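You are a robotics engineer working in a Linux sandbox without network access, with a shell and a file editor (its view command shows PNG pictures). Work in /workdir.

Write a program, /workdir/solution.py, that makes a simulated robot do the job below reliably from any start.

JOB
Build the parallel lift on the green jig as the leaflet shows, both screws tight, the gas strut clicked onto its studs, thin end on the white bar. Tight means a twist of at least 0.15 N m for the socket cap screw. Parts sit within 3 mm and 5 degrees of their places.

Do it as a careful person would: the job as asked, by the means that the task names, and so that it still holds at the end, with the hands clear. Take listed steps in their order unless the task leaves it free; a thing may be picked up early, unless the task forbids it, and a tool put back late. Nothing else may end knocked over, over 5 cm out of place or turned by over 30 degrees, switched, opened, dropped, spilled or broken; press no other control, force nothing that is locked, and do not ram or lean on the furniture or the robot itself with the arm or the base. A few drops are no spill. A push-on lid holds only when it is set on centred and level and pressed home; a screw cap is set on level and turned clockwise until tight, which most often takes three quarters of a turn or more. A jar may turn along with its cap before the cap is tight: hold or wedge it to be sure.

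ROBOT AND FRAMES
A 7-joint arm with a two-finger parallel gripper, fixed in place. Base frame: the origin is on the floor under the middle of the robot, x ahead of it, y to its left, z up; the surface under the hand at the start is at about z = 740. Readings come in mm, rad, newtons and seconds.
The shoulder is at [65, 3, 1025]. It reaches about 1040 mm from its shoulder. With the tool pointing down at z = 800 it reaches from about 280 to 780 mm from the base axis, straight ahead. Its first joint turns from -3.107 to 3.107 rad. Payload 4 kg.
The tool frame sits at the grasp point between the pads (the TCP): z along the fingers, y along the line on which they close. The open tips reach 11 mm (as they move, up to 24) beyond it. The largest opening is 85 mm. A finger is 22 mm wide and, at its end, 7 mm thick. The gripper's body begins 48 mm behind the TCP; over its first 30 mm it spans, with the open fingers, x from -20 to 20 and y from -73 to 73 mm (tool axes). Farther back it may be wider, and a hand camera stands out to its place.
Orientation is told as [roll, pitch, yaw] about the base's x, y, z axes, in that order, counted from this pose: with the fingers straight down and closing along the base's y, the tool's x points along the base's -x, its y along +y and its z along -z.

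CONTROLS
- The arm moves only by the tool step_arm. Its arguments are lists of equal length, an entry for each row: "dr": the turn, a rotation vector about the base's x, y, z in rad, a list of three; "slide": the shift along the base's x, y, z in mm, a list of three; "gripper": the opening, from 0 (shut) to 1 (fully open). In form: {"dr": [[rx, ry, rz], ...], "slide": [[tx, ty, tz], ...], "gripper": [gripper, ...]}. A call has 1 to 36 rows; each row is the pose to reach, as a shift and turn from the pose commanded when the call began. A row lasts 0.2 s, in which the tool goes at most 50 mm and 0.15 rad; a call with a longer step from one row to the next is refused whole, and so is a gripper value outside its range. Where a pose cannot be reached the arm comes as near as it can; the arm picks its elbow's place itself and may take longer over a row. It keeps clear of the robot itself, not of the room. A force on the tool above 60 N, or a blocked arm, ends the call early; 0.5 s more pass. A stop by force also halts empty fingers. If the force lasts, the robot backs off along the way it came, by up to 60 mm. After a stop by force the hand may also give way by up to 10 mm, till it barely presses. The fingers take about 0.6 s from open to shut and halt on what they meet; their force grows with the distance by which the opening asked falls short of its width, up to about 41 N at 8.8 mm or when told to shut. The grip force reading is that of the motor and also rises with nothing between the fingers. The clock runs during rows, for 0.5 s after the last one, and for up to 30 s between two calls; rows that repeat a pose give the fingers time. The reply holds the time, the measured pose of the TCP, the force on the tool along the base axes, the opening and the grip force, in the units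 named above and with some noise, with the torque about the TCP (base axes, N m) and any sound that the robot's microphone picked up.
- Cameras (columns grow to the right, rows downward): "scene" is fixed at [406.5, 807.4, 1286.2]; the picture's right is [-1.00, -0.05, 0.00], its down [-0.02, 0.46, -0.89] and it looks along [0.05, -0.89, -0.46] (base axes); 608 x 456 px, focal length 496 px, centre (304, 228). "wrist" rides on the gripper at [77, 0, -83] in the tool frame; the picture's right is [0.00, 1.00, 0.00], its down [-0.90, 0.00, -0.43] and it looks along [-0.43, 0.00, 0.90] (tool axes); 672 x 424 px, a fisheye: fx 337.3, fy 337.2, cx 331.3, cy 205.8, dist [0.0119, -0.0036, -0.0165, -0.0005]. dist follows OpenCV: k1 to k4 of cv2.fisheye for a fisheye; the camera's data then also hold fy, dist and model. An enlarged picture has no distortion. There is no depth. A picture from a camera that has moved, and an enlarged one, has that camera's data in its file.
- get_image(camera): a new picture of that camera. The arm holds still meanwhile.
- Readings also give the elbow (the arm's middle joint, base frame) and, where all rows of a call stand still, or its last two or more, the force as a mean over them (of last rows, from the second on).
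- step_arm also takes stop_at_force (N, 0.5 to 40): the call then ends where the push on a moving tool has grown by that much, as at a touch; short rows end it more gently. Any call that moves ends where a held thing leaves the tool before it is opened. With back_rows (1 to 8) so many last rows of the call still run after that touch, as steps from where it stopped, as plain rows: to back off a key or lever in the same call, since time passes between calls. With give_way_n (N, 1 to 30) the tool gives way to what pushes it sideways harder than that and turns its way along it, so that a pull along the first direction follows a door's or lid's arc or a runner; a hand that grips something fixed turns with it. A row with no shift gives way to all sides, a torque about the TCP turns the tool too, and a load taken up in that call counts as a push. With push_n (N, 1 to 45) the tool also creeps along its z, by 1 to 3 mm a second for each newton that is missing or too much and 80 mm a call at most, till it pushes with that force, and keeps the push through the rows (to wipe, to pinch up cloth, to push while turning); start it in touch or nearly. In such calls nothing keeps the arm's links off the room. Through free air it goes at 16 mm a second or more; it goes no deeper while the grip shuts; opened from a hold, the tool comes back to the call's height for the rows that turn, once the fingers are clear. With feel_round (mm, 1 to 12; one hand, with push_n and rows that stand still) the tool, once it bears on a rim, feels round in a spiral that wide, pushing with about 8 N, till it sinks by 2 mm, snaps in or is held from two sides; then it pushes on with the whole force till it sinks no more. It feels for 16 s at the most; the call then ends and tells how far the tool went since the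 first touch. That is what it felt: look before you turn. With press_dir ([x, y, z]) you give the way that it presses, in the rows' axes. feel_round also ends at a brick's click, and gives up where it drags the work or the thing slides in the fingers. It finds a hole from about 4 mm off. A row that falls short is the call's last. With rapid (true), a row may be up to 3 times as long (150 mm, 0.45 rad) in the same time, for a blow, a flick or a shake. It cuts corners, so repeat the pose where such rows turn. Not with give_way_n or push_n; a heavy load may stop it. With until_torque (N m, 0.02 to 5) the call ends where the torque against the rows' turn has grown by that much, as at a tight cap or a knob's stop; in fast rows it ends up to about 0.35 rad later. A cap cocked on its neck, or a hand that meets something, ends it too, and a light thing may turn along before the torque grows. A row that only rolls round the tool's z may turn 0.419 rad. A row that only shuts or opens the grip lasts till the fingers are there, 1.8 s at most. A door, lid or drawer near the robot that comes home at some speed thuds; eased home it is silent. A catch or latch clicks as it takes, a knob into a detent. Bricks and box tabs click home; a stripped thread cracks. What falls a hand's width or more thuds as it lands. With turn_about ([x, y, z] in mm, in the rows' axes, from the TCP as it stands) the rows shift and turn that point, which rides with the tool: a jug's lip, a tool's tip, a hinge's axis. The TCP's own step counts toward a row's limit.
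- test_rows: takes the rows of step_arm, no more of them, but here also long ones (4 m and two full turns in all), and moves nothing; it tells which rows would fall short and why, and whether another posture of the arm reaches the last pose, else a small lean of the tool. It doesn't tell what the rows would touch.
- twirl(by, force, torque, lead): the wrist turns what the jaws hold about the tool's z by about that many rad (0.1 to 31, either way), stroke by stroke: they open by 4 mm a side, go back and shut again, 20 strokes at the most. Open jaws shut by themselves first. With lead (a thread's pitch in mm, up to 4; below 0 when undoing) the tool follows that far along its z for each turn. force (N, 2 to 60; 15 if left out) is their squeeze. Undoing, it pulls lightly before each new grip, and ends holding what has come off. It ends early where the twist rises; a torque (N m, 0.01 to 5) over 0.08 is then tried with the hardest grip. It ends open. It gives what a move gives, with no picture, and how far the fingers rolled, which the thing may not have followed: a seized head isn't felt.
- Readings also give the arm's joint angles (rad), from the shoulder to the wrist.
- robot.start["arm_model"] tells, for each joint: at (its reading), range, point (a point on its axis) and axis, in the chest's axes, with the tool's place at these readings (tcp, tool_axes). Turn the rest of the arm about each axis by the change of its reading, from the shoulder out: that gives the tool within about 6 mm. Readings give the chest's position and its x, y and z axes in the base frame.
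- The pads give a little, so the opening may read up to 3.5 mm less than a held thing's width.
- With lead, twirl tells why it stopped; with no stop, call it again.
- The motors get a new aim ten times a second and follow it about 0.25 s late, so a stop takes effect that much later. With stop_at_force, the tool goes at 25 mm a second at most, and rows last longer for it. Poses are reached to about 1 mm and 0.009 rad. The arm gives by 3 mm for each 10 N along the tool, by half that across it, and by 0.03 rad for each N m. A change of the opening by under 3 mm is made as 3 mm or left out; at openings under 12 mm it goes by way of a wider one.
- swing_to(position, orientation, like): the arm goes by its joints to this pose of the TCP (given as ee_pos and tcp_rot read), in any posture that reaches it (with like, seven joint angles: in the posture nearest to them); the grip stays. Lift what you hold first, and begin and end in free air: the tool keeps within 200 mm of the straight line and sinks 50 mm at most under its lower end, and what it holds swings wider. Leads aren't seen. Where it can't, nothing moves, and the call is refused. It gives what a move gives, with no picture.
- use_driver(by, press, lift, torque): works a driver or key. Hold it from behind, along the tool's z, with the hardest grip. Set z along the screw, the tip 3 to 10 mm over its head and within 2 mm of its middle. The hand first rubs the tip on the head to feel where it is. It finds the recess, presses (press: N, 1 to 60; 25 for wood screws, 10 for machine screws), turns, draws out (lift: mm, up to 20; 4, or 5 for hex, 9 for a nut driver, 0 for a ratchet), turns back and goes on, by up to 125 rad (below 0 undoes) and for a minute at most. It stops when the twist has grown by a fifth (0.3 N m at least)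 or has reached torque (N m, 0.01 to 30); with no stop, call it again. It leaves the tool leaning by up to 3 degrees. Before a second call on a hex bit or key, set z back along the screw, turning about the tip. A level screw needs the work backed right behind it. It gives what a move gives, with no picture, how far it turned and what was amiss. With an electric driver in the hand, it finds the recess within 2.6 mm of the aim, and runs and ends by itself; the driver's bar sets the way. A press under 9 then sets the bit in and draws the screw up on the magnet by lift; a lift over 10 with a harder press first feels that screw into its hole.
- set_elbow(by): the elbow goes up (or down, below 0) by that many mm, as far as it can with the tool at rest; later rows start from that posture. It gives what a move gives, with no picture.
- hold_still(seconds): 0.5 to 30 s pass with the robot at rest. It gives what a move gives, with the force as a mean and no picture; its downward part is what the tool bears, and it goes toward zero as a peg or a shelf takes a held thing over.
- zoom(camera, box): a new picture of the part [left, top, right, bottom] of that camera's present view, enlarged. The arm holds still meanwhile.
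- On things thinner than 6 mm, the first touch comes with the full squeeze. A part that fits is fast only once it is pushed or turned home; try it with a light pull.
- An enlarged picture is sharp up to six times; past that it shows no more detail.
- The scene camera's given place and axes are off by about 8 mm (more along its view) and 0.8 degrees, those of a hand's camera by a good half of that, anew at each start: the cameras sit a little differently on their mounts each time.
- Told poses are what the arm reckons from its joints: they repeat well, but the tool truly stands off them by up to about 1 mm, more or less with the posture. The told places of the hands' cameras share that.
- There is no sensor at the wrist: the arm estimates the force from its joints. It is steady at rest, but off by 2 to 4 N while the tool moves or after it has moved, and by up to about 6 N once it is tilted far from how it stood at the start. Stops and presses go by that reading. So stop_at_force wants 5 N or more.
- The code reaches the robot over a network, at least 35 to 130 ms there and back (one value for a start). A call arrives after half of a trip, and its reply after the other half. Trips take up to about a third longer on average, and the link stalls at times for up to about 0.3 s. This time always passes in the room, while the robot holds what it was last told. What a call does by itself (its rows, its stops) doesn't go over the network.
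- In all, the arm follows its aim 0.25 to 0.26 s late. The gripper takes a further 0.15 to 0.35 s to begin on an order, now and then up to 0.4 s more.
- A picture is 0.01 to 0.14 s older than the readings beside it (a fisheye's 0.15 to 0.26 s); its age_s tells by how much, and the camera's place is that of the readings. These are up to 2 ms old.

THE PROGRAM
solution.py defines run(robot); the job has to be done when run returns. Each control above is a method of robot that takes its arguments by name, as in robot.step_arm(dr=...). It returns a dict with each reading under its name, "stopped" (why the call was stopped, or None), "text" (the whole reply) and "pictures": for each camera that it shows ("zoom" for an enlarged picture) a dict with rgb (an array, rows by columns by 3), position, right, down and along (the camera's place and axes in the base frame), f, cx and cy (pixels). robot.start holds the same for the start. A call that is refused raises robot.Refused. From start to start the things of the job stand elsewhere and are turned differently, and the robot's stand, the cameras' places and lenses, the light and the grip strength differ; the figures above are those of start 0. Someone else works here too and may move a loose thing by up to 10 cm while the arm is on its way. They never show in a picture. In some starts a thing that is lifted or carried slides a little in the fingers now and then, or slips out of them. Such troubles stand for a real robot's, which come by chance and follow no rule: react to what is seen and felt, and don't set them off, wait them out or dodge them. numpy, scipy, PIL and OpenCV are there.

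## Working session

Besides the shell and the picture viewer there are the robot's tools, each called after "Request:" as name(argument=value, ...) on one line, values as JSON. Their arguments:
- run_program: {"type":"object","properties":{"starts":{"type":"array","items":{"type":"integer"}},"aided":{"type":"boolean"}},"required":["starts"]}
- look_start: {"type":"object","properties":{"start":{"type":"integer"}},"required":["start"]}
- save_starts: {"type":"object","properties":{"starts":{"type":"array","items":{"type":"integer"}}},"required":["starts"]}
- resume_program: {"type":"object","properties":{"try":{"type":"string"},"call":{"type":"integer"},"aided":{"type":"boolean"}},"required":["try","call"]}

Start 0 reads:
clock: 0.0
ee_pos: [458.7, -37.9, 1083.8]
tcp_rot: [0.0, -0.002, -0.002]
wrist_force: [0.0, 0.0, 0.0]
ft_torque: [0.0, 0.0, 0.0]
width: 85.2
finger_force: 0.1
joint angles: [2.124, -0.735, 1.396, 1.524, 0.731, 1.721, 2.489]
elbow: [215.0, -229.9, 1341.0]
chest position: [-0.0, -0.1, 1024.8]
chest axes: [[1.0, 0.0, 0.0], [0.0, 1.0, 0.0], [0.0, 0.0, 1.0]]
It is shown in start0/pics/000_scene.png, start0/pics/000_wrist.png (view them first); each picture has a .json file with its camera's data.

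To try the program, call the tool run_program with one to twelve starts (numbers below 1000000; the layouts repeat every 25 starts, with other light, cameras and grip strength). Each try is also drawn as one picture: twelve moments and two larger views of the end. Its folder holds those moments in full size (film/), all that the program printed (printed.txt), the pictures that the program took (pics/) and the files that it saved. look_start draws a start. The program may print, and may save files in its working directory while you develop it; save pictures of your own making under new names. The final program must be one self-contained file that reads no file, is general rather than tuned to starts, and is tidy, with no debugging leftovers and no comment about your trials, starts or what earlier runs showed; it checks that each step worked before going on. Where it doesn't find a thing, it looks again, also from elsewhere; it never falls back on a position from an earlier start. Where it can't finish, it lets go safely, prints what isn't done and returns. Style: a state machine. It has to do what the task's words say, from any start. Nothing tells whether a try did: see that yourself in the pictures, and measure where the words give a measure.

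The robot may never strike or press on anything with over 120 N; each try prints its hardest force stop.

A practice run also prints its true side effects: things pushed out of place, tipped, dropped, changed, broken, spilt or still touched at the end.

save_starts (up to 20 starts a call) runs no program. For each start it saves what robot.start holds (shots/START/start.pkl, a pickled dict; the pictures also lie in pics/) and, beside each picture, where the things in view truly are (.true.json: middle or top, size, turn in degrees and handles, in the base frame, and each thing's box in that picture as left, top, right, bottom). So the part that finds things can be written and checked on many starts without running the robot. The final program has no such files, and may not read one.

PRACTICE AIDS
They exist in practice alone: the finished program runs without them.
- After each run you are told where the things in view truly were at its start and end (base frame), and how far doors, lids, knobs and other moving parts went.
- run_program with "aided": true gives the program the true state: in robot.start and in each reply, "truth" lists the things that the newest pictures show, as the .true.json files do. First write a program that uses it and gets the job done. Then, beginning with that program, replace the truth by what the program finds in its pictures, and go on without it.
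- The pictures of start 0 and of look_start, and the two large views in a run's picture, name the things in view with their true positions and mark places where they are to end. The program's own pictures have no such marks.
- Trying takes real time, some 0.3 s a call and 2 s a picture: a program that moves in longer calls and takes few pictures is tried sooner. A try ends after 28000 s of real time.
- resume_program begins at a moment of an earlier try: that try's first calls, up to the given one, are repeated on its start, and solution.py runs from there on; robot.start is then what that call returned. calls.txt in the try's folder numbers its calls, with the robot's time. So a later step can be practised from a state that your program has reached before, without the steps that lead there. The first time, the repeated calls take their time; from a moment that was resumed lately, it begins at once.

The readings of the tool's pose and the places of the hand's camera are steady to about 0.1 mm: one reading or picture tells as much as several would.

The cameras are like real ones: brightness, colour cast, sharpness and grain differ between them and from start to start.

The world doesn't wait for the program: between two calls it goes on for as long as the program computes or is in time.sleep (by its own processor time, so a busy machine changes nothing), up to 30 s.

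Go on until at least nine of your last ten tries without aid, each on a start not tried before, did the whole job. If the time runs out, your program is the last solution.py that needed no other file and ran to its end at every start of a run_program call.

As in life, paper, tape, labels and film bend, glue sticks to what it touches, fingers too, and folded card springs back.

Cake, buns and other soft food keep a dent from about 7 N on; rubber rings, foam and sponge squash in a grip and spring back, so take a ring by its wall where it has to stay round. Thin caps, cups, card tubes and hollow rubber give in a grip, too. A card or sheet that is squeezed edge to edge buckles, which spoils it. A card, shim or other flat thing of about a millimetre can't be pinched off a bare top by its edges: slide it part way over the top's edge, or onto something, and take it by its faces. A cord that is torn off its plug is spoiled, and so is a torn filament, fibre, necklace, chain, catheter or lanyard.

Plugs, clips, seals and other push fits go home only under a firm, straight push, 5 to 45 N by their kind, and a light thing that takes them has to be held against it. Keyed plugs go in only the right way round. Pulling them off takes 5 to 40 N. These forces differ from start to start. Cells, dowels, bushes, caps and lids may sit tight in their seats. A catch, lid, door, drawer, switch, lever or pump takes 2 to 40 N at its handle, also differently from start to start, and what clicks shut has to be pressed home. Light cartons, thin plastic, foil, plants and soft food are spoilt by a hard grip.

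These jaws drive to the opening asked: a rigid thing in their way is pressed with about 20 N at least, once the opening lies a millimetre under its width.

```bash
cd /workdir; ls -laR . | head -60; cat start0/pics/*.json; nproc; python3 -c "import cv2, numpy, scipy; print(cv2.__version__, numpy.__version__, scipy.__version__)"
```

```text
.:
total 16
drwxr-xr-x  4 agent agent 4096 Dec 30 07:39 .
drwxr-xr-x 22 root  root  4096 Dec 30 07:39 ..
drwxr-xr-x  2 agent agent 4096 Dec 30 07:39 pics
drwxr-xr-x  3 agent agent 4096 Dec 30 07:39 start0

./pics:
total 8
drwxr-xr-x 2 agent agent 4096 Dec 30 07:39 .
drwxr-xr-x 4 agent agent 4096 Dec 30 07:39 ..

./start0:
total 12
drwxr-xr-x 3 agent agent 4096 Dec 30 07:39 .
drwxr-xr-x 4 agent agent 4096 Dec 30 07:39 ..
drwxr-xr-x 2 agent agent 4096 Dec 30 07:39 pics

./start0/pics:
total 824
drwxr-xr-x 2 agent agent   4096 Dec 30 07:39 .
drwxr-xr-x 3 agent agent   4096 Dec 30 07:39 ..
-rw-r--r-- 1 agent agent    194 Jan  1  1970 000_scene.json
-rw-r--r-- 1 agent agent 382184 Jan  1  1970 000_scene.png
-rw-r--r-- 1 agent agent    272 Jan  1  1970 000_wrist.json
-rw-r--r-- 1 agent agent 441104 Jan  1  1970 000_wrist.png
{"position": [406.5, 807.4, 1286.2], "right": [-0.9985, -0.054, 0.0], "down": [-0.0248, 0.4587, -0.8883], "along": [0.048, -0.887, -0.4593], "f": 495.8, "cx": 304.0, "cy": 228.0, "age_s": 0.073}{"position": [382.2, -38.3, 1165.9], "right": [0.0014, 1.0, 0.0006], "down": [0.9025, -0.0015, 0.4308], "along": [0.4308, -0.0001, -0.9025], "f": 337.3, "cx": 331.3, "cy": 205.8, "fy": 337.2, "dist": [0.0119, -0.0036, -0.0165, -0.0005], "model": "fisheye", "age_s": 0.219}2
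4.12.0 2.3.5 1.16.1
```

View /workdir/start0/pics/000_scene.png

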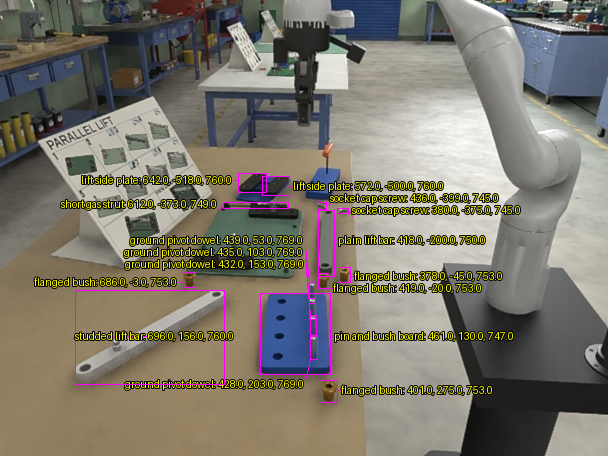

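View /workdir/start0/pics/000_wrist.png

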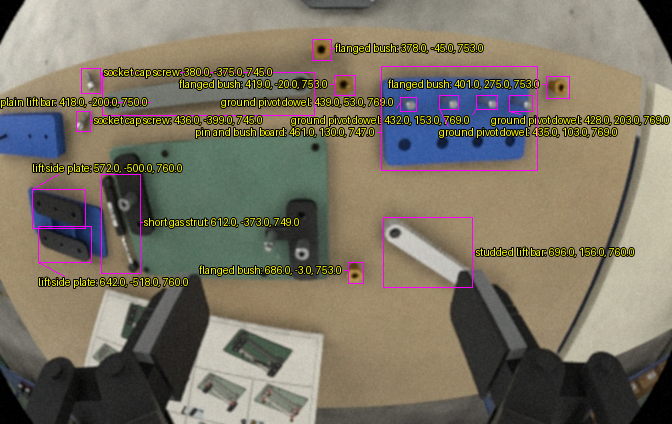

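Request:
save_starts(starts=[0,1,2,3,4,5,6,7,8,9,10,11,12,13,14,15,16,17,18,19])

```text
shots/0: start.pkl, pics/000_scene.true.json, pics/000_wrist.true.json
shots/1: start.pkl, pics/000_scene.true.json, pics/000_wrist.true.json
shots/2: start.pkl, pics/000_scene.true.json, pics/000_wrist.true.json
shots/3: start.pkl, pics/000_scene.true.json, pics/000_wrist.true.json
shots/4: start.pkl, pics/000_scene.true.json, pics/000_wrist.true.json
shots/5: start.pkl, pics/000_scene.true.json, pics/000_wrist.true.json
shots/6: start.pkl, pics/000_scene.true.json, pics/000_wrist.true.json
shots/7: start.pkl, pics/000_scene.true.json, pics/000_wrist.true.json
shots/8: start.pkl, pics/000_scene.true.json, pics/000_wrist.true.json
shots/9: start.pkl, pics/000_scene.true.json, pics/000_wrist.true.json
shots/10: start.pkl, pics/000_scene.true.json, pics/000_wrist.true.json
shots/11: start.pkl, pics/000_scene.true.json, pics/000_wrist.true.json
shots/12: start.pkl, pics/000_scene.true.json, pics/000_wrist.true.json
shots/13: start.pkl, pics/000_scene.true.json, pics/000_wrist.true.json
shots/14: start.pkl, pics/000_scene.true.json, pics/000_wrist.true.json
shots/15: start.pkl, pics/000_scene.true.json, pics/000_wrist.true.json
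shots/16: start.pkl, pics/000_scene.true.json, pics/000_wrist.true.json
shots/17: start.pkl, pics/000_scene.true.json, pics/000_wrist.true.json
shots/18: start.pkl, pics/000_scene.true.json, pics/000_wrist.true.json
shots/19: start.pkl, pics/000_scene.true.json, pics/000_wrist.true.json
```

```bash
cd /workdir; cat > solution.py <<'E'
import numpy as np
from PIL import Image
def run(robot):
    print({k:v for k,v in robot.start.items() if k not in('pictures',)})
    r=robot.zoom(camera="scene",box=[30,90,230,270]); print(r['text'])
    r=robot.zoom(camera="scene",box=[40,100,140,180])
    r=robot.zoom(camera="scene",box=[110,95,210,175])
    r=robot.zoom(camera="scene",box=[70,170,170,250])
    r=robot.zoom(camera="scene",box=[130,160,230,240])
    r=robot.zoom(camera="scene",box=[200,130,360,290])
    r=robot.zoom(camera="wrist",box=[70,280,330,424])
    print({k:(v if k!='pictures' else {a:{c:(d if c!='rgb' else d.shape) for c,d in b.items()} for a,b in v.items()}) for k,v in r.items()})
E
```

```text
(no output)
```

Request:
run_program(starts=[0], aided=true)

```text
start 0: the program ran to its end; ended at 1 s after 7 calls; force stops 0; side effects: none; picture: runs/002_start0/film.png
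truly, at the start (base frame, mm): ground pivot dowel middle [428.0, 203.0, 769.0], turned -86.0 degrees; flanged bush middle [686.0, -3.0, 753.0], turned -159.0 degrees; ground pivot dowel middle [432.0, 153.0, 769.0], turned -86.0 degrees; flanged bush middle [401.0, 275.0, 753.0], turned 113.0 degrees; ground pivot dowel middle [435.0, 103.0, 769.0], turned -86.0 degrees; flanged bush middle [378.0, -45.0, 753.0], turned -4.0 degrees; ground pivot dowel middle [439.0, 53.0, 769.0], turned -86.0 degrees; flanged bush middle [419.0, -20.0, 753.0], turned 174.0 degrees; plain lift bar middle [418.0, -200.0, 750.0], turned -90.0 degrees; studded lift bar middle [696.0, 156.0, 760.0], turned 54.0 degrees; lift side plate middle [572.0, -500.0, 760.0], turned -14.0 degrees; lift side plate middle [642.0, -518.0, 760.0], turned -14.0 degrees; socket cap screw middle [380.0, -375.0, 745.0], turned 148.0 degrees; socket cap screw middle [436.0, -399.0, 745.0], turned -163.0 degrees; short gas strut middle [612.0, -373.0, 749.0], turned 0.0 degrees; pin and bush board middle [461.0, 130.0, 747.0], turned -86.0 degrees
truly, at the end (base frame, mm): ground pivot dowel middle [428.0, 203.0, 769.0], turned -86.0 degrees; flanged bush middle [686.0, -3.0, 753.0], turned -159.0 degrees; ground pivot dowel middle [432.0, 153.0, 769.0], turned -86.0 degrees; flanged bush middle [401.0, 275.0, 753.0], turned 113.0 degrees; ground pivot dowel middle [435.0, 103.0, 769.0], turned -86.0 degrees; flanged bush middle [378.0, -45.0, 753.0], turned -4.0 degrees; ground pivot dowel middle [439.0, 53.0, 769.0], turned -86.0 degrees; flanged bush middle [419.0, -20.0, 753.0], turned 174.0 degrees; plain lift bar middle [418.0, -200.0, 750.0], turned -90.0 degrees; studded lift bar middle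 [696.0, 156.0, 760.0], turned 54.0 degrees; lift side plate middle [572.0, -500.0, 760.0], turned -14.0 degrees; lift side plate middle [642.0, -518.0, 760.0], turned -14.0 degrees; socket cap screw middle [380.0, -375.0, 745.0], turned 148.0 degrees; socket cap screw middle [436.0, -399.0, 745.0], turned -163.0 degrees; short gas strut middle [612.0, -373.0, 749.0], turned 0.0 degrees; pin and bush board middle [461.0, 130.0, 747.0], turned -86.0 degrees
 0, 'foot_top_z': [744.0, 794.0]}, {'name': 'flanged bush', 'centre': [686.0, -3.0, 753.0], 'size': [23.0, 23.0, 25.0], 'yaw': -159.0, 'tilt': 0, 'foot_top_z': [740.0, 765.0]}, {'name': 'ground pivot dowel', 'centre': [432.0, 153.0, 769.0], 'size': [10.0, 10.0, 50.0], 'yaw': -86.0, 'tilt': 0, 'foot_top_z': [744.0, 794.0]}, {'name': 'flanged bush', 'centre': [401.0, 275.0, 753.0], 'size': [23.0, 23.0, 25.0], 'yaw': 113.0, 'tilt': 0, 'foot_top_z': [740.0, 765.0]}, {'name': 'ground pivot dowel', 'centre': [435.0, 103.0, 769.0], 'size': [10.0, 10.0, 50.0], 'yaw': -86.0, 'tilt': 0, 'foot_top_z': [744.0, 794.0]}, {'name': 'flanged bush', 'centre': [378.0, -45.0, 753.0], 'size': [23.0, 23.0, 25.0], 'yaw': -4.0, 'tilt': 0, 'foot_top_z': [740.0, 765.0]}, {'name': 'ground pivot dowel', 'centre': [439.0, 53.0, 769.0], 'size': [10.0, 10.0, 50.0], 'yaw': -86.0, 'tilt': 0, 'foot_top_z': [744.0, 794.0]}, {'name': 'flanged bush', 'centre': [419.0, -20.0, 753.0], 'size': [23.0, 23.0, 25.0], 'yaw': 174.0, 'tilt': 0, 'foot_top_z': [740.0, 765.0]}, {'name': 'plain lift bar', 'centre': [418.0, -200.0, 750.0], 'size': [288.0, 28.0, 20.0], 'yaw': -90.0, 'tilt': 0, 'foot_top_z': [740.0, 760.0]}, {'name': 'studded lift bar', 'centre': [696.0, 156.0, 760.0], 'size': [288.0, 28.0, 39.0], 'yaw': 54.0, 'tilt': 0, 'foot_top_z': [740.0, 779.0]}, {'name':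 'lift side plate', 'centre': [572.0, -500.0, 760.0], 'size': [42.0, 128.0, 8.0], 'yaw': -14.0, 'tilt': 0, 'foot_top_z': [756.0, 764.0]}, {'name': 'lift side plate', 'centre': [642.0, -518.0, 760.0], 'size': [42.0, 128.0, 8.0], 'yaw': -14.0, 'tilt': 0, 'foot_top_z': [756.0, 764.0]}, {'name': 'socket cap screw', 'centre': [380.0, -375.0, 745.0], 'size': [13.0, 13.0, 28.0], 'yaw': 148.0, 'tilt': 81, 'foot_top_z': [735.0, 755.0]}, {'name': 'socket cap screw', 'centre': [436.0, -399.0, 745.0], 'size': [13.0, 13.0, 28.0], 'yaw': -163.0, 'tilt': 81, 'foot_top_z': [735.0, 755.0]}, {'name': 'short gas strut', 'centre': [612.0, -373.0, 749.0], 'size': [172.0, 18.0, 18.0], 'yaw': 0.0, 'tilt': 0, 'foot_top_z': [740.0, 758.0]}, {'name': 'pin and bush board', 'centre': [461.0, 130.0, 747.0], 'size': [200.0, 110.0, 14.0], 'yaw': -86.0, 'tilt': 0, 'foot_top_z': [740.0, 754.0]}], 'pictures': {'zoom': {'position': array([ 382.2,  -38.3, 1165.9]), 'right': array([1.3e-03, 1.0e+00, 7.0e-04]), 'down': array([ 0.9025, -0.0015,  0.4308]), 'along': array([ 0.4308,  0.    , -0.9025]), 'f': 539.1, 'cx': 674.0, 'cy': -6.0, 'age_s': 0.225, 'rgb': (672, 672, 3)}}}
```

```bash
cd /workdir; ls -R runs | head -50; cat runs/002_start0/printed.txt | head -c 5000; cat runs/002_start0/calls.txt; cat shots/0/pics/000_scene.true.json
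```

```text
runs:
002_start0

runs/002_start0:
calls.txt
film
film.png
pics
printed.txt
solution.py

runs/002_start0/film:
00_0s.png
01_0s.png
02_0s.png
03_0s.png
04_0s.png
05_0s.png
06_1s.png
07_1s.png
08_1s.png
09_1s.png
10_1s.png
11_1s.png

runs/002_start0/pics:
000_scene.json
000_scene.png
000_wrist.json
000_wrist.png
001_zoom.json
001_zoom.png
002_zoom.json
002_zoom.png
003_zoom.json
003_zoom.png
004_zoom.json
004_zoom.png
005_zoom.json
005_zoom.png
006_zoom.json
006_zoom.png
007_zoom.json
007_zoom.png
{'stopped': None, 'text': 'clock: 0.0\nee_pos: [458.7, -37.9, 1083.8]\ntcp_rot: [0.0, -0.002, -0.002]\nwrist_force: [0.0, 0.0, 0.0]\nft_torque: [0.0, 0.0, 0.0]\nwidth: 85.2\nfinger_force: 0.1\njoint angles: [2.124, -0.735, 1.396, 1.524, 0.731, 1.721, 2.489]\nelbow: [215.0, -229.9, 1341.0]\nchest position: [-0.0, -0.1, 1024.8]\nchest axes: [[1.0, 0.0, 0.0], [0.0, 1.0, 0.0], [0.0, 0.0, 1.0]]', 'clock': 0.0, 'ee_pos': [458.7, -37.9, 1083.8], 'tcp_rot': [0.0, -0.002, -0.002], 'wrist_force': [0.0, 0.0, 0.0], 'ft_torque': [0.0, 0.0, 0.0], 'width': 85.2, 'finger_force': 0.1, 'joint angles': [2.124, -0.735, 1.396, 1.524, 0.731, 1.721, 2.489], 'elbow': [215.0, -229.9, 1341.0], 'chest position': [-0.0, -0.1, 1024.8], 'chest axes': [[1.0, 0.0, 0.0], [0.0, 1.0, 0.0], [0.0, 0.0, 1.0]], 'truth': [{'name': 'ground pivot dowel', 'centre': [428.0, 203.0, 769.0], 'size': [10.0, 10.0, 50.0], 'yaw': -86.0, 'tilt': 0, 'foot_top_z': [744.0, 794.0]}, {'name': 'flanged bush', 'centre': [686.0, -3.0, 753.0], 'size': [23.0, 23.0, 25.0], 'yaw': -159.0, 'tilt': 0, 'foot_top_z': [740.0, 765.0]}, {'name': 'ground pivot dowel', 'centre': [432.0, 153.0, 769.0], 'size': [10.0, 10.0, 50.0], 'yaw': -86.0, 'tilt': 0, 'foot_top_z': [744.0, 794.0]}, {'name': 'flanged bush', 'centre': [401.0, 275.0, 753.0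], 'size': [23.0, 23.0, 25.0], 'yaw': 113.0, 'tilt': 0, 'foot_top_z': [740.0, 765.0]}, {'name': 'ground pivot dowel', 'centre': [435.0, 103.0, 769.0], 'size': [10.0, 10.0, 50.0], 'yaw': -86.0, 'tilt': 0, 'foot_top_z': [744.0, 794.0]}, {'name': 'flanged bush', 'centre': [378.0, -45.0, 753.0], 'size': [23.0, 23.0, 25.0], 'yaw': -4.0, 'tilt': 0, 'foot_top_z': [740.0, 765.0]}, {'name': 'ground pivot dowel', 'centre': [439.0, 53.0, 769.0], 'size': [10.0, 10.0, 50.0], 'yaw': -86.0, 'tilt': 0, 'foot_top_z': [744.0, 794.0]}, {'name': 'flanged bush', 'centre': [419.0, -20.0, 753.0], 'size': [23.0, 23.0, 25.0], 'yaw': 174.0, 'tilt': 0, 'foot_top_z': [740.0, 765.0]}, {'name': 'plain lift bar', 'centre': [418.0, -200.0, 750.0], 'size': [288.0, 28.0, 20.0], 'yaw': -90.0, 'tilt': 0, 'foot_top_z': [740.0, 760.0]}, {'name': 'studded lift bar', 'centre': [696.0, 156.0, 760.0], 'size': [288.0, 28.0, 39.0], 'yaw': 54.0, 'tilt': 0, 'foot_top_z': [740.0, 779.0]}, {'name': 'lift side plate', 'centre': [572.0, -500.0, 760.0], 'size': [42.0, 128.0, 8.0], 'yaw': -14.0, 'tilt': 0, 'foot_top_z': [756.0, 764.0]}, {'name': 'lift side plate', 'centre': [642.0, -518.0, 760.0], 'size': [42.0, 128.0, 8.0], 'yaw': -14.0, 'tilt': 0, 'foot_top_z': [756.0, 764.0]}, {'name': 'socket cap screw', 'centre': [380.0, -375.0, 745.0], 'size': [13.0, 13.0, 28.0], 'yaw': 148.0, 'tilt': 81, 'foot_top_z': [735.0, 755.0]}, {'name': 'socket cap screw', 'centre': [436.0, -399.0, 745.0], 'size': [13.0, 13.0, 28.0], 'yaw': -163.0, 'tilt': 81, 'foot_top_z': [735.0, 755.0]}, {'name': 'short gas strut', 'centre': [612.0, -373.0, 749.0], 'size': [172.0, 18.0, 18.0], 'yaw': 0.0, 'tilt': 0, 'foot_top_z': [740.0, 758.0]}, {'name': 'pin and bush board', 'centre': [461.0, 130.0, 747.0], 'size': [200.0, 110.0, 14.0], 'yaw': -86.0, 'tilt':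 0, 'foot_top_z': [740.0, 754.0]}], 'arm_model': {'at': [2.12441, -0.73391, 1.39591, 1.5228, 0.73129, 1.72142, 2.48901], 'range': [[-3.05433, 3.05433], [-2.19911, 2.19911], [-3.05433, 3.05433], [0.03491, 2.53073], [-3.05433, 3.05433], [-2.04204, 2.04204], [-3.05433, 3.05433]], 'point': [[60.0, 0.0, -128.4], [64.6, 2.8, 0.0], [144.1, -113.7, 156.2], [214.8, -230.2, 316.6], [375.2, -101.8, 352.5], [458.3, -38.2, 368.6], [458.5, -37.9, 201.1]], 'axis': [[0.0, 0.0, 1.0], [-0.8507, -0.5257, 0.0], [-0.3522, 0.5698, -0.7425], [-0.5324, 0.5305, 0.6596], [-0.7858, -0.5995, -0.152], [-0.6065, 0.7951, -0.0006], [-0.0019, -0.0007, 1.0]], 'slides': [False, False, False, False, False, False, False], 'tcp': [458.8, -37.8, 59.1], 'tool_axes': [[-1.0, 0.001, -0.0018], [0.001, 1.0, 0.0007], [0.0019, 0.0007, -1.0]]}}
2.53 times; it has an f, cx and cy of its own
{'stopped': None, 'text': '1.60 times; it has an f, cx and cy of its own', '1.60 times; it has an f, cx and cy of its own': '', 'truth': [{'name': 'ground pivot dowel', 'centre': [428.0, 203.0, 769.0], 'size': [10.0, 10.0, 50.0], 'yaw': -86.0, 'tilt': 0, 'foot_top_z': [744.0, 794.0]}, {'name': 'flanged bush', 'centre': [686.0, -3.0, 753.0], 'size': [23.0, 23.0, 25.0], 'yaw': -159.0, 'tilt': 0, 'foot_top_z': [740.0, 765.0]}, {'name': 'ground pivot dowel', 'centre': [432.0, 153.0, 769.0], 'size': [10.0, 10.0, 50.0], 'yaw': -86.0, 'tilt': 0, 'foot_top_z': [744.0, 794.0]}, {'name': 'flanged bush', 'centre': [401.0, 275.0, 753.0], 'size': [23.0, 23.0, 25.0], 'yaw': 113.0, 'tilt': 0, 'foot_top_z': [740.0, 765.0]}, {'name': 'ground pivot dowel', 'centre': [435.0, 103.0, 769.0], 'size': [10.0, 10.0, 50.0], 'yaw': -86.0, 'tilt': 0, 'foot_top_z': [744.0, 794.0]}, {'name': 'flanged bush', 'centre': [378.0, -45.0, 753.0], 'size': [23.0, 23.0,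 25.0], 'yaw': -4.0, 'tilt': 0, 'foot_top_z': [740.0, 765.0]}, {'name': 'ground pivot dowel', 'centre': [431 0.1 s zoom
2 0.1 s zoom
3 0.2 s zoom
4 0.2 s zoom
5 0.5 s zoom
6 0.6 s zoom
7 0.6 s zoom
{"time_s": 0.0, "things": [{"name": "ground pivot dowel", "centre": [428.0, 203.0, 769.0], "size": [10.0, 10.0, 50.0], "yaw": -86.0, "tilt": 0, "foot_top_z": [744.0, 794.0], "box": [310, 335, 317, 359]}, {"name": "flanged bush", "centre": [686.0, -3.0, 753.0], "size": [23.0, 23.0, 25.0], "yaw": -159.0, "tilt": 0, "foot_top_z": [740.0, 765.0], "box": [183, 272, 195, 287]}, {"name": "ground pivot dowel", "centre": [432.0, 153.0, 769.0], "size": [10.0, 10.0, 50.0], "yaw": -86.0, "tilt": 0, "foot_top_z": [744.0, 794.0], "box": [310, 315, 316, 336]}, {"name": "flanged bush", "centre": [401.0, 275.0, 753.0], "size": [23.0, 23.0, 25.0], "yaw": 113.0, "tilt": 0, "foot_top_z": [740.0, 765.0], "box": [321, 380, 337, 402]}, {"name": "ground pivot dowel", "centre": [435.0, 103.0, 769.0], "size": [10.0, 10.0, 50.0], "yaw": -86.0, "tilt": 0, "foot_top_z": [744.0, 794.0], "box": [309, 298, 315, 319]}, {"name": "flanged bush", "centre": [378.0, -45.0, 753.0], "size": [23.0, 23.0, 25.0], "yaw": -4.0, "tilt": 0, "foot_top_z": [740.0, 765.0], "box": [339, 267, 350, 282]}, {"name": "ground pivot dowel", "centre": [439.0, 53.0, 769.0], "size": [10.0, 10.0, 50.0], "yaw": -86.0, "tilt": 0, "foot_top_z": [744.0, 794.0], "box": [309, 282, 315, 303]}, {"name": "flanged bush", "centre": [419.0, -20.0, 753.0], "size": [23.0, 23.0, 25.0], "yaw": 174.0, "tilt": 0, "foot_top_z": [740.0, 765.0], "box": [318, 273, 329, 288]}, {"name": "plain lift bar", "centre": [418.0, -200.0, 750.0], "size": [288.0, 28.0, 20.0], "yaw": -90.0, "tilt": 0, "foot_top_z": [740.0, 760.0], "box": [318, 210, 334, 276]}, {"name": "studded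 lift bar", "centre": [696.0, 156.0, 760.0], "size": [288.0, 28.0, 39.0], "yaw": 54.0, "tilt": 0, "foot_top_z": [740.0, 779.0], "box": [75, 290, 224, 384]}, {"name": "lift side plate", "centre": [572.0, -500.0, 760.0], "size": [42.0, 128.0, 8.0], "yaw": -14.0, "tilt": 0, "foot_top_z": [756.0, 764.0], "box": [262, 176, 289, 195]}, {"name": "lift side plate", "centre": [642.0, -518.0, 760.0], "size": [42.0, 128.0, 8.0], "yaw": -14.0, "tilt": 0, "foot_top_z": [756.0, 764.0], "box": [238, 173, 266, 192]}, {"name": "socket cap screw", "centre": [380.0, -375.0, 745.0], "size": [13.0, 13.0, 28.0], "yaw": 148.0, "tilt": 81, "foot_top_z": [735.0, 755.0], "box": [337, 208, 348, 213]}, {"name": "socket cap screw", "centre": [436.0, -399.0, 745.0], "size": [13.0, 13.0, 28.0], "yaw": -163.0, "tilt": 81, "foot_top_z": [735.0, 755.0], "box": [317, 202, 326, 209]}, {"name": "short gas strut", "centre": [612.0, -373.0, 749.0], "size": [172.0, 18.0, 18.0], "yaw": 0.0, "tilt": 0, "foot_top_z": [740.0, 758.0], "box": [223, 202, 288, 208]}, {"name": "pin and bush board", "centre": [461.0, 130.0, 747.0], "size": [200.0, 110.0, 14.0], "yaw": -86.0, "tilt": 0, "foot_top_z": [740.0, 754.0], "box": [260, 293, 330, 374]}]}
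```

View /workdir/runs/002_start0/film.png

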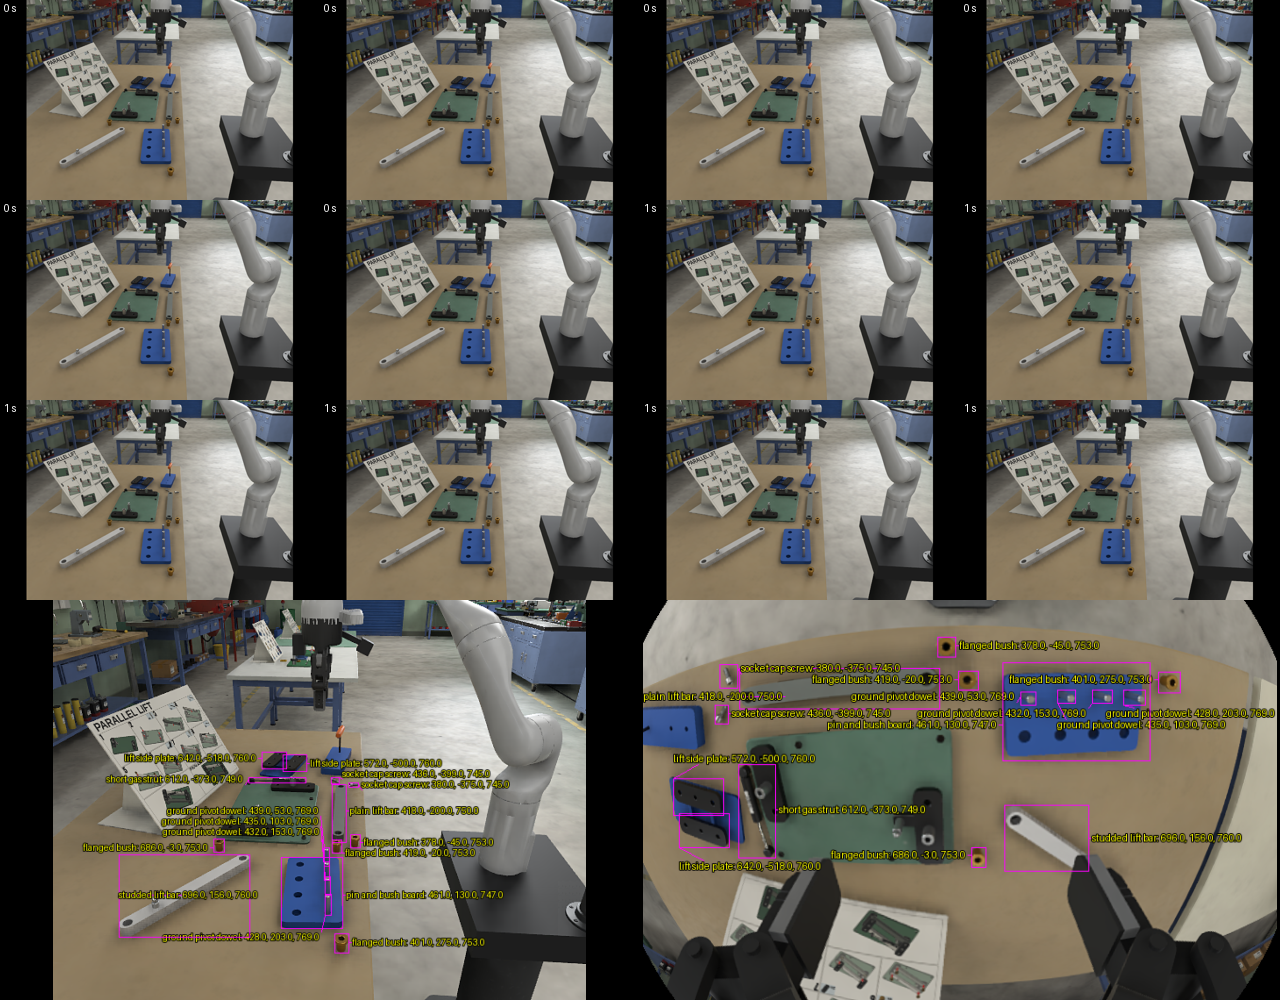

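View /workdir/runs/002_start0/pics/001_zoom.png

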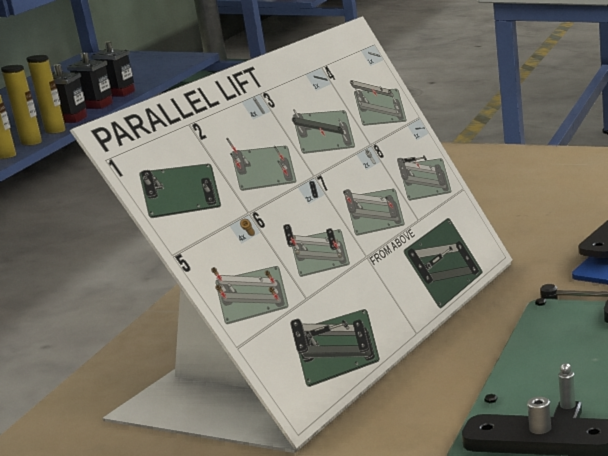

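View /workdir/runs/002_start0/pics/006_zoom.png

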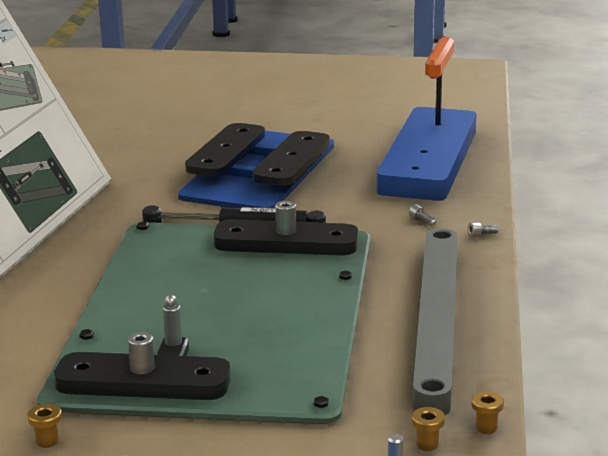

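```bash
cd /workdir; cat > mont.py <<'E'
import sys
from PIL import Image, ImageDraw
def mont(files,out,cols=3,scale=1.0,crop=None):
    ims=[Image.open(f).convert('RGB') for f in files]
    if crop: ims=[i.crop(crop) for i in ims]
    ims=[i.resize((int(i.width*scale),int(i.height*scale)),Image.LANCZOS) for i in ims]
    w=max(i.width for i in ims);h=max(i.height for i in ims)
    rows=(len(ims)+cols-1)//cols
    M=Image.new('RGB',(w*cols,h*rows))
    for k,i in enumerate(ims):
        M.paste(i,((k%cols)*w,(k//cols)*h)); ImageDraw.Draw(M).text(((k%cols)*w+3,(k//cols)*h+3),files[k][-34:],fill=(255,0,255))
    M.save(out)
if __name__=='__main__':
    mont(sys.argv[4:],sys.argv[1],int(sys.argv[2]),float(sys.argv[3]))
E
ls shots/1/pics; python3 mont.py /tmp/a.png 3 1 shots/{1,2,3,4,5,6,7,8,9}/pics/000_scene.png;python3 mont.py /tmp/b.png 3 1 shots/{1,2,3,4,5,6,7,8,9}/pics/000_wrist.png
python3 - <<'E'
import pickle,json
for s in range(20):
    d=pickle.load(open(f'/workdir/shots/{s}/start.pkl','rb'))
    print(s,d['ee_pos'],d['tcp_rot'],d['chest position'],d['joint angles'],{k:(v['position'].round(),v['f'],v['cx'],v['cy']) for k,v in d['pictures'].items()})
E
```

```text
000_scene.json
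000_scene.png
000_scene.true.json
000_wrist.json
000_wrist.png
000_wrist.true.json
0 [458.7, -37.9, 1083.8] [0.0, -0.002, -0.002] [-0.0, -0.1, 1024.8] [2.124, -0.735, 1.396, 1.524, 0.731, 1.721, 2.489] {'scene': (array([ 406.,  807., 1286.]), 495.8, 304.0, 228.0), 'wrist': (array([ 382.,  -38., 1166.]), 337.3, 331.3, 205.8)}
1 [316.9, 333.3, 1051.0] [0.002, 0.0, 0.002] [0.0, 0.0, 1024.6] [0.915, 0.274, 0.005, 1.518, -0.002, 1.347, 2.234] {'scene': (array([ 509., -961., 1285.]), 564.0, 304.0, 228.0), 'wrist': (array([ 240.,  333., 1134.]), 337.3, 331.3, 205.8)}
2 [415.6, -173.7, 1090.6] [0.0, -0.002, 0.0] [-0.2, 0.1, 1024.9] [-0.019, 0.208, 0.559, 1.506, -0.112, 1.457, -2.562] {'scene': (array([ 212., -957., 1224.]), 519.0, 304.0, 228.0), 'wrist': (array([ 338., -174., 1172.]), 337.3, 331.3, 205.8)}
3 [457.8, 37.6, 1062.6] [0.0, 0.0, 0.0] [0.0, -0.1, 1024.8] [-0.654, 0.4, -1.086, 1.529, 0.354, 1.429, 2.693] {'scene': (array([ 164.,  856., 1244.]), 585.4, 304.0, 228.0), 'wrist': (array([ 381.,   38., 1145.]), 337.3, 331.3, 205.8)}
4 [424.5, -175.6, 1087.2] [0.0, 0.0, -0.002] [0.1, 0.1, 1024.8] [-0.009, 0.236, 0.579, 1.489, -0.129, 1.456, -2.553] {'scene': (array([ -83., -612., 1282.]), 516.8, 304.0, 228.0), 'wrist': (array([ 348., -176., 1169.]), 337.3, 331.3, 205.8)}
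5 [502.8, 148.9, 1042.9] [0.0, 0.0, 0.0] [-0.1, -0.0, 1024.8] [-0.169, 0.504, -0.817, 1.363, 0.365, 1.426, 2.506] {'scene': (array([  52., 1158., 1259.]), 626.4, 304.0, 228.0), 'wrist': (array([ 425.,  149., 1125.]), 337.3, 331.3, 205.8)}
6 [342.7, 306.7, 1089.4] [0.002, 0.0, 0.0] [0.1, -0.1, 1024.8] [0.782, 0.253, -0.052, 1.426, 0.012, 1.463, 2.307] {'scene': (array([ -40.,  691., 1150.]), 626.4, 304.0, 228.0), 'wrist': (array([ 266.,  306., 1171.]), 337.3, 331.3, 205.8)}
7 [342.7, 306.0, 1061.4] [0.0, 0.0, 0.0] [0.2, 0.2, 1024.7] [0.764, 0.264, -0.075, 1.501, 0.019, 1.379, 2.3] {'scene': (array([  380., -1072.,  1310.]), 539.3, 304.0, 228.0), 'wrist': (array([ 266.,  307., 1144.]), 337.3, 331.3, 205.8)}
8 [437.2, 322.6, 1051.0] [0.0, 0.0, 0.0] [-0.0, 0.1, 1024.7] [0.695, 0.456, -0.016, 1.251, 0.007, 1.435, 2.431] {'scene': (array([  41.,  761., 1118.]), 580.1, 304.0, 228.0), 'wrist': (array([ 360.,  323., 1133.]), 337.3, 331.3, 205.8)}
9 [265.3, 404.3, 1000.0] [0.0, 0.0, 0.0] [0.1, -0.0, 1024.8] [1.077, 0.384, -0.031, 1.529, 0.012, 1.229, 2.032] {'scene': (array([  15.,  943., 1085.]), 626.4, 304.0, 228.0), 'wrist': (array([ 189.,  405., 1082.]), 337.3, 331.3, 205.8)}
10 [448.5, 104.3, 1109.5] [0.004, 0.0, 0.0] [0.1, 0.1, 1025.0] [-0.51, 0.417, -1.187, 1.389, 0.384, 1.583, 2.503] {'scene': (array([ 254.,  875., 1265.]), 557.9, 304.0, 228.0), 'wrist': (array([ 372.,  104., 1191.]), 337.3, 331.3, 205.8)}
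11 [444.7, 116.4, 1097.5] [0.0, 0.0, -0.002] [0.0, 0.1, 1024.7] [-0.492, 0.438, -1.218, 1.424, 0.408, 1.559, 2.443] {'scene': (array([  -12., -1409.,  1355.]), 626.4, 304.0, 228.0), 'wrist': (array([ 368.,  117., 1180.]), 337.3, 331.3, 205.8)}
12 [451.6, 84.4, 1044.4] [0.0, 0.002, 0.0] [-0.1, -0.2, 1024.9] [-0.553, 0.436, -1.126, 1.571, 0.396, 1.389, 2.532] {'scene': (array([ 291.,  837., 1191.]), 521.9, 304.0, 228.0), 'wrist': (array([ 375.,   84., 1127.]), 337.3, 331.3, 205.8)}
13 [245.1, 388.9, 1089.1] [0.0, 0.0, 0.0] [0.1, -0.1, 1024.9] [1.124, 0.283, 0.0, 1.382, 0.0, 1.475, 2.018] {'scene': (array([ 318., 1162., 1083.]), 540.9, 304.0, 228.0), 'wrist': (array([ 169.,  390., 1172.]), 337.3, 331.3, 205.8)}
14 [451.3, 87.5, 1099.2] [0.002, 0.002, -0.003] [0.1, 0.1, 1024.9] [-0.56, 0.424, -1.192, 1.421, 0.391, 1.557, 2.532] {'scene': (array([-142., 1025., 1283.]), 626.4, 304.0, 228.0), 'wrist': (array([ 375.,   87., 1182.]), 337.3, 331.3, 205.8)}
15 [429.0, -165.3, 1057.5] [0.0, -0.002, 0.0] [-0.0, -0.0, 1024.9] [0.136, 0.265, 0.738, 1.573, -0.18, 1.372, -2.522] {'scene': (array([  33.,  913., 1069.]), 563.8, 304.0, 228.0), 'wrist': (array([ 352., -165., 1139.]), 337.3, 331.3, 205.8)}
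16 [343.9, 305.7, 1030.8] [0.0, 0.0, -0.002] [-0.1, -0.0, 1024.7] [0.78, 0.279, -0.051, 1.578, 0.014, 1.283, 2.307] {'scene': (array([-312.,  918., 1141.]), 626.4, 304.0, 228.0), 'wrist': (array([ 266.,  305., 1113.]), 337.3, 331.3, 205.8)}
17 [488.3, 55.9, 1031.5] [-0.004, 0.0, 0.002] [-0.1, -0.0, 1024.9] [-0.572, 0.546, -1.148, 1.504, 0.504, 1.415, 2.543] {'scene': (array([ 209.,  946., 1121.]), 529.2, 304.0, 228.0), 'wrist': (array([ 412.,   56., 1114.]), 337.3, 331.3, 205.8)}
18 [459.6, -14.8, 1109.8] [0.0, 0.0, 0.0] [0.0, 0.2, 1024.9] [-0.848, 0.463, -1.3, 1.395, 0.445, 1.611, 2.738] {'scene': (array([-143.,  926., 1460.]), 626.4, 304.0, 228.0), 'wrist': (array([ 383.,  -15., 1192.]), 337.3, 331.3, 205.8)}
19 [446.8, 109.1, 1109.9] [0.004, 0.002, 0.0] [0.1, 0.1, 1024.7] [0.082, 0.223, -0.246, 1.407, 0.051, 1.518, 2.817] {'scene': (array([-126., -526., 1283.]), 563.7, 304.0, 228.0), 'wrist': (array([ 369.,  109., 1192.]), 337.3, 331.3, 205.8)}
```

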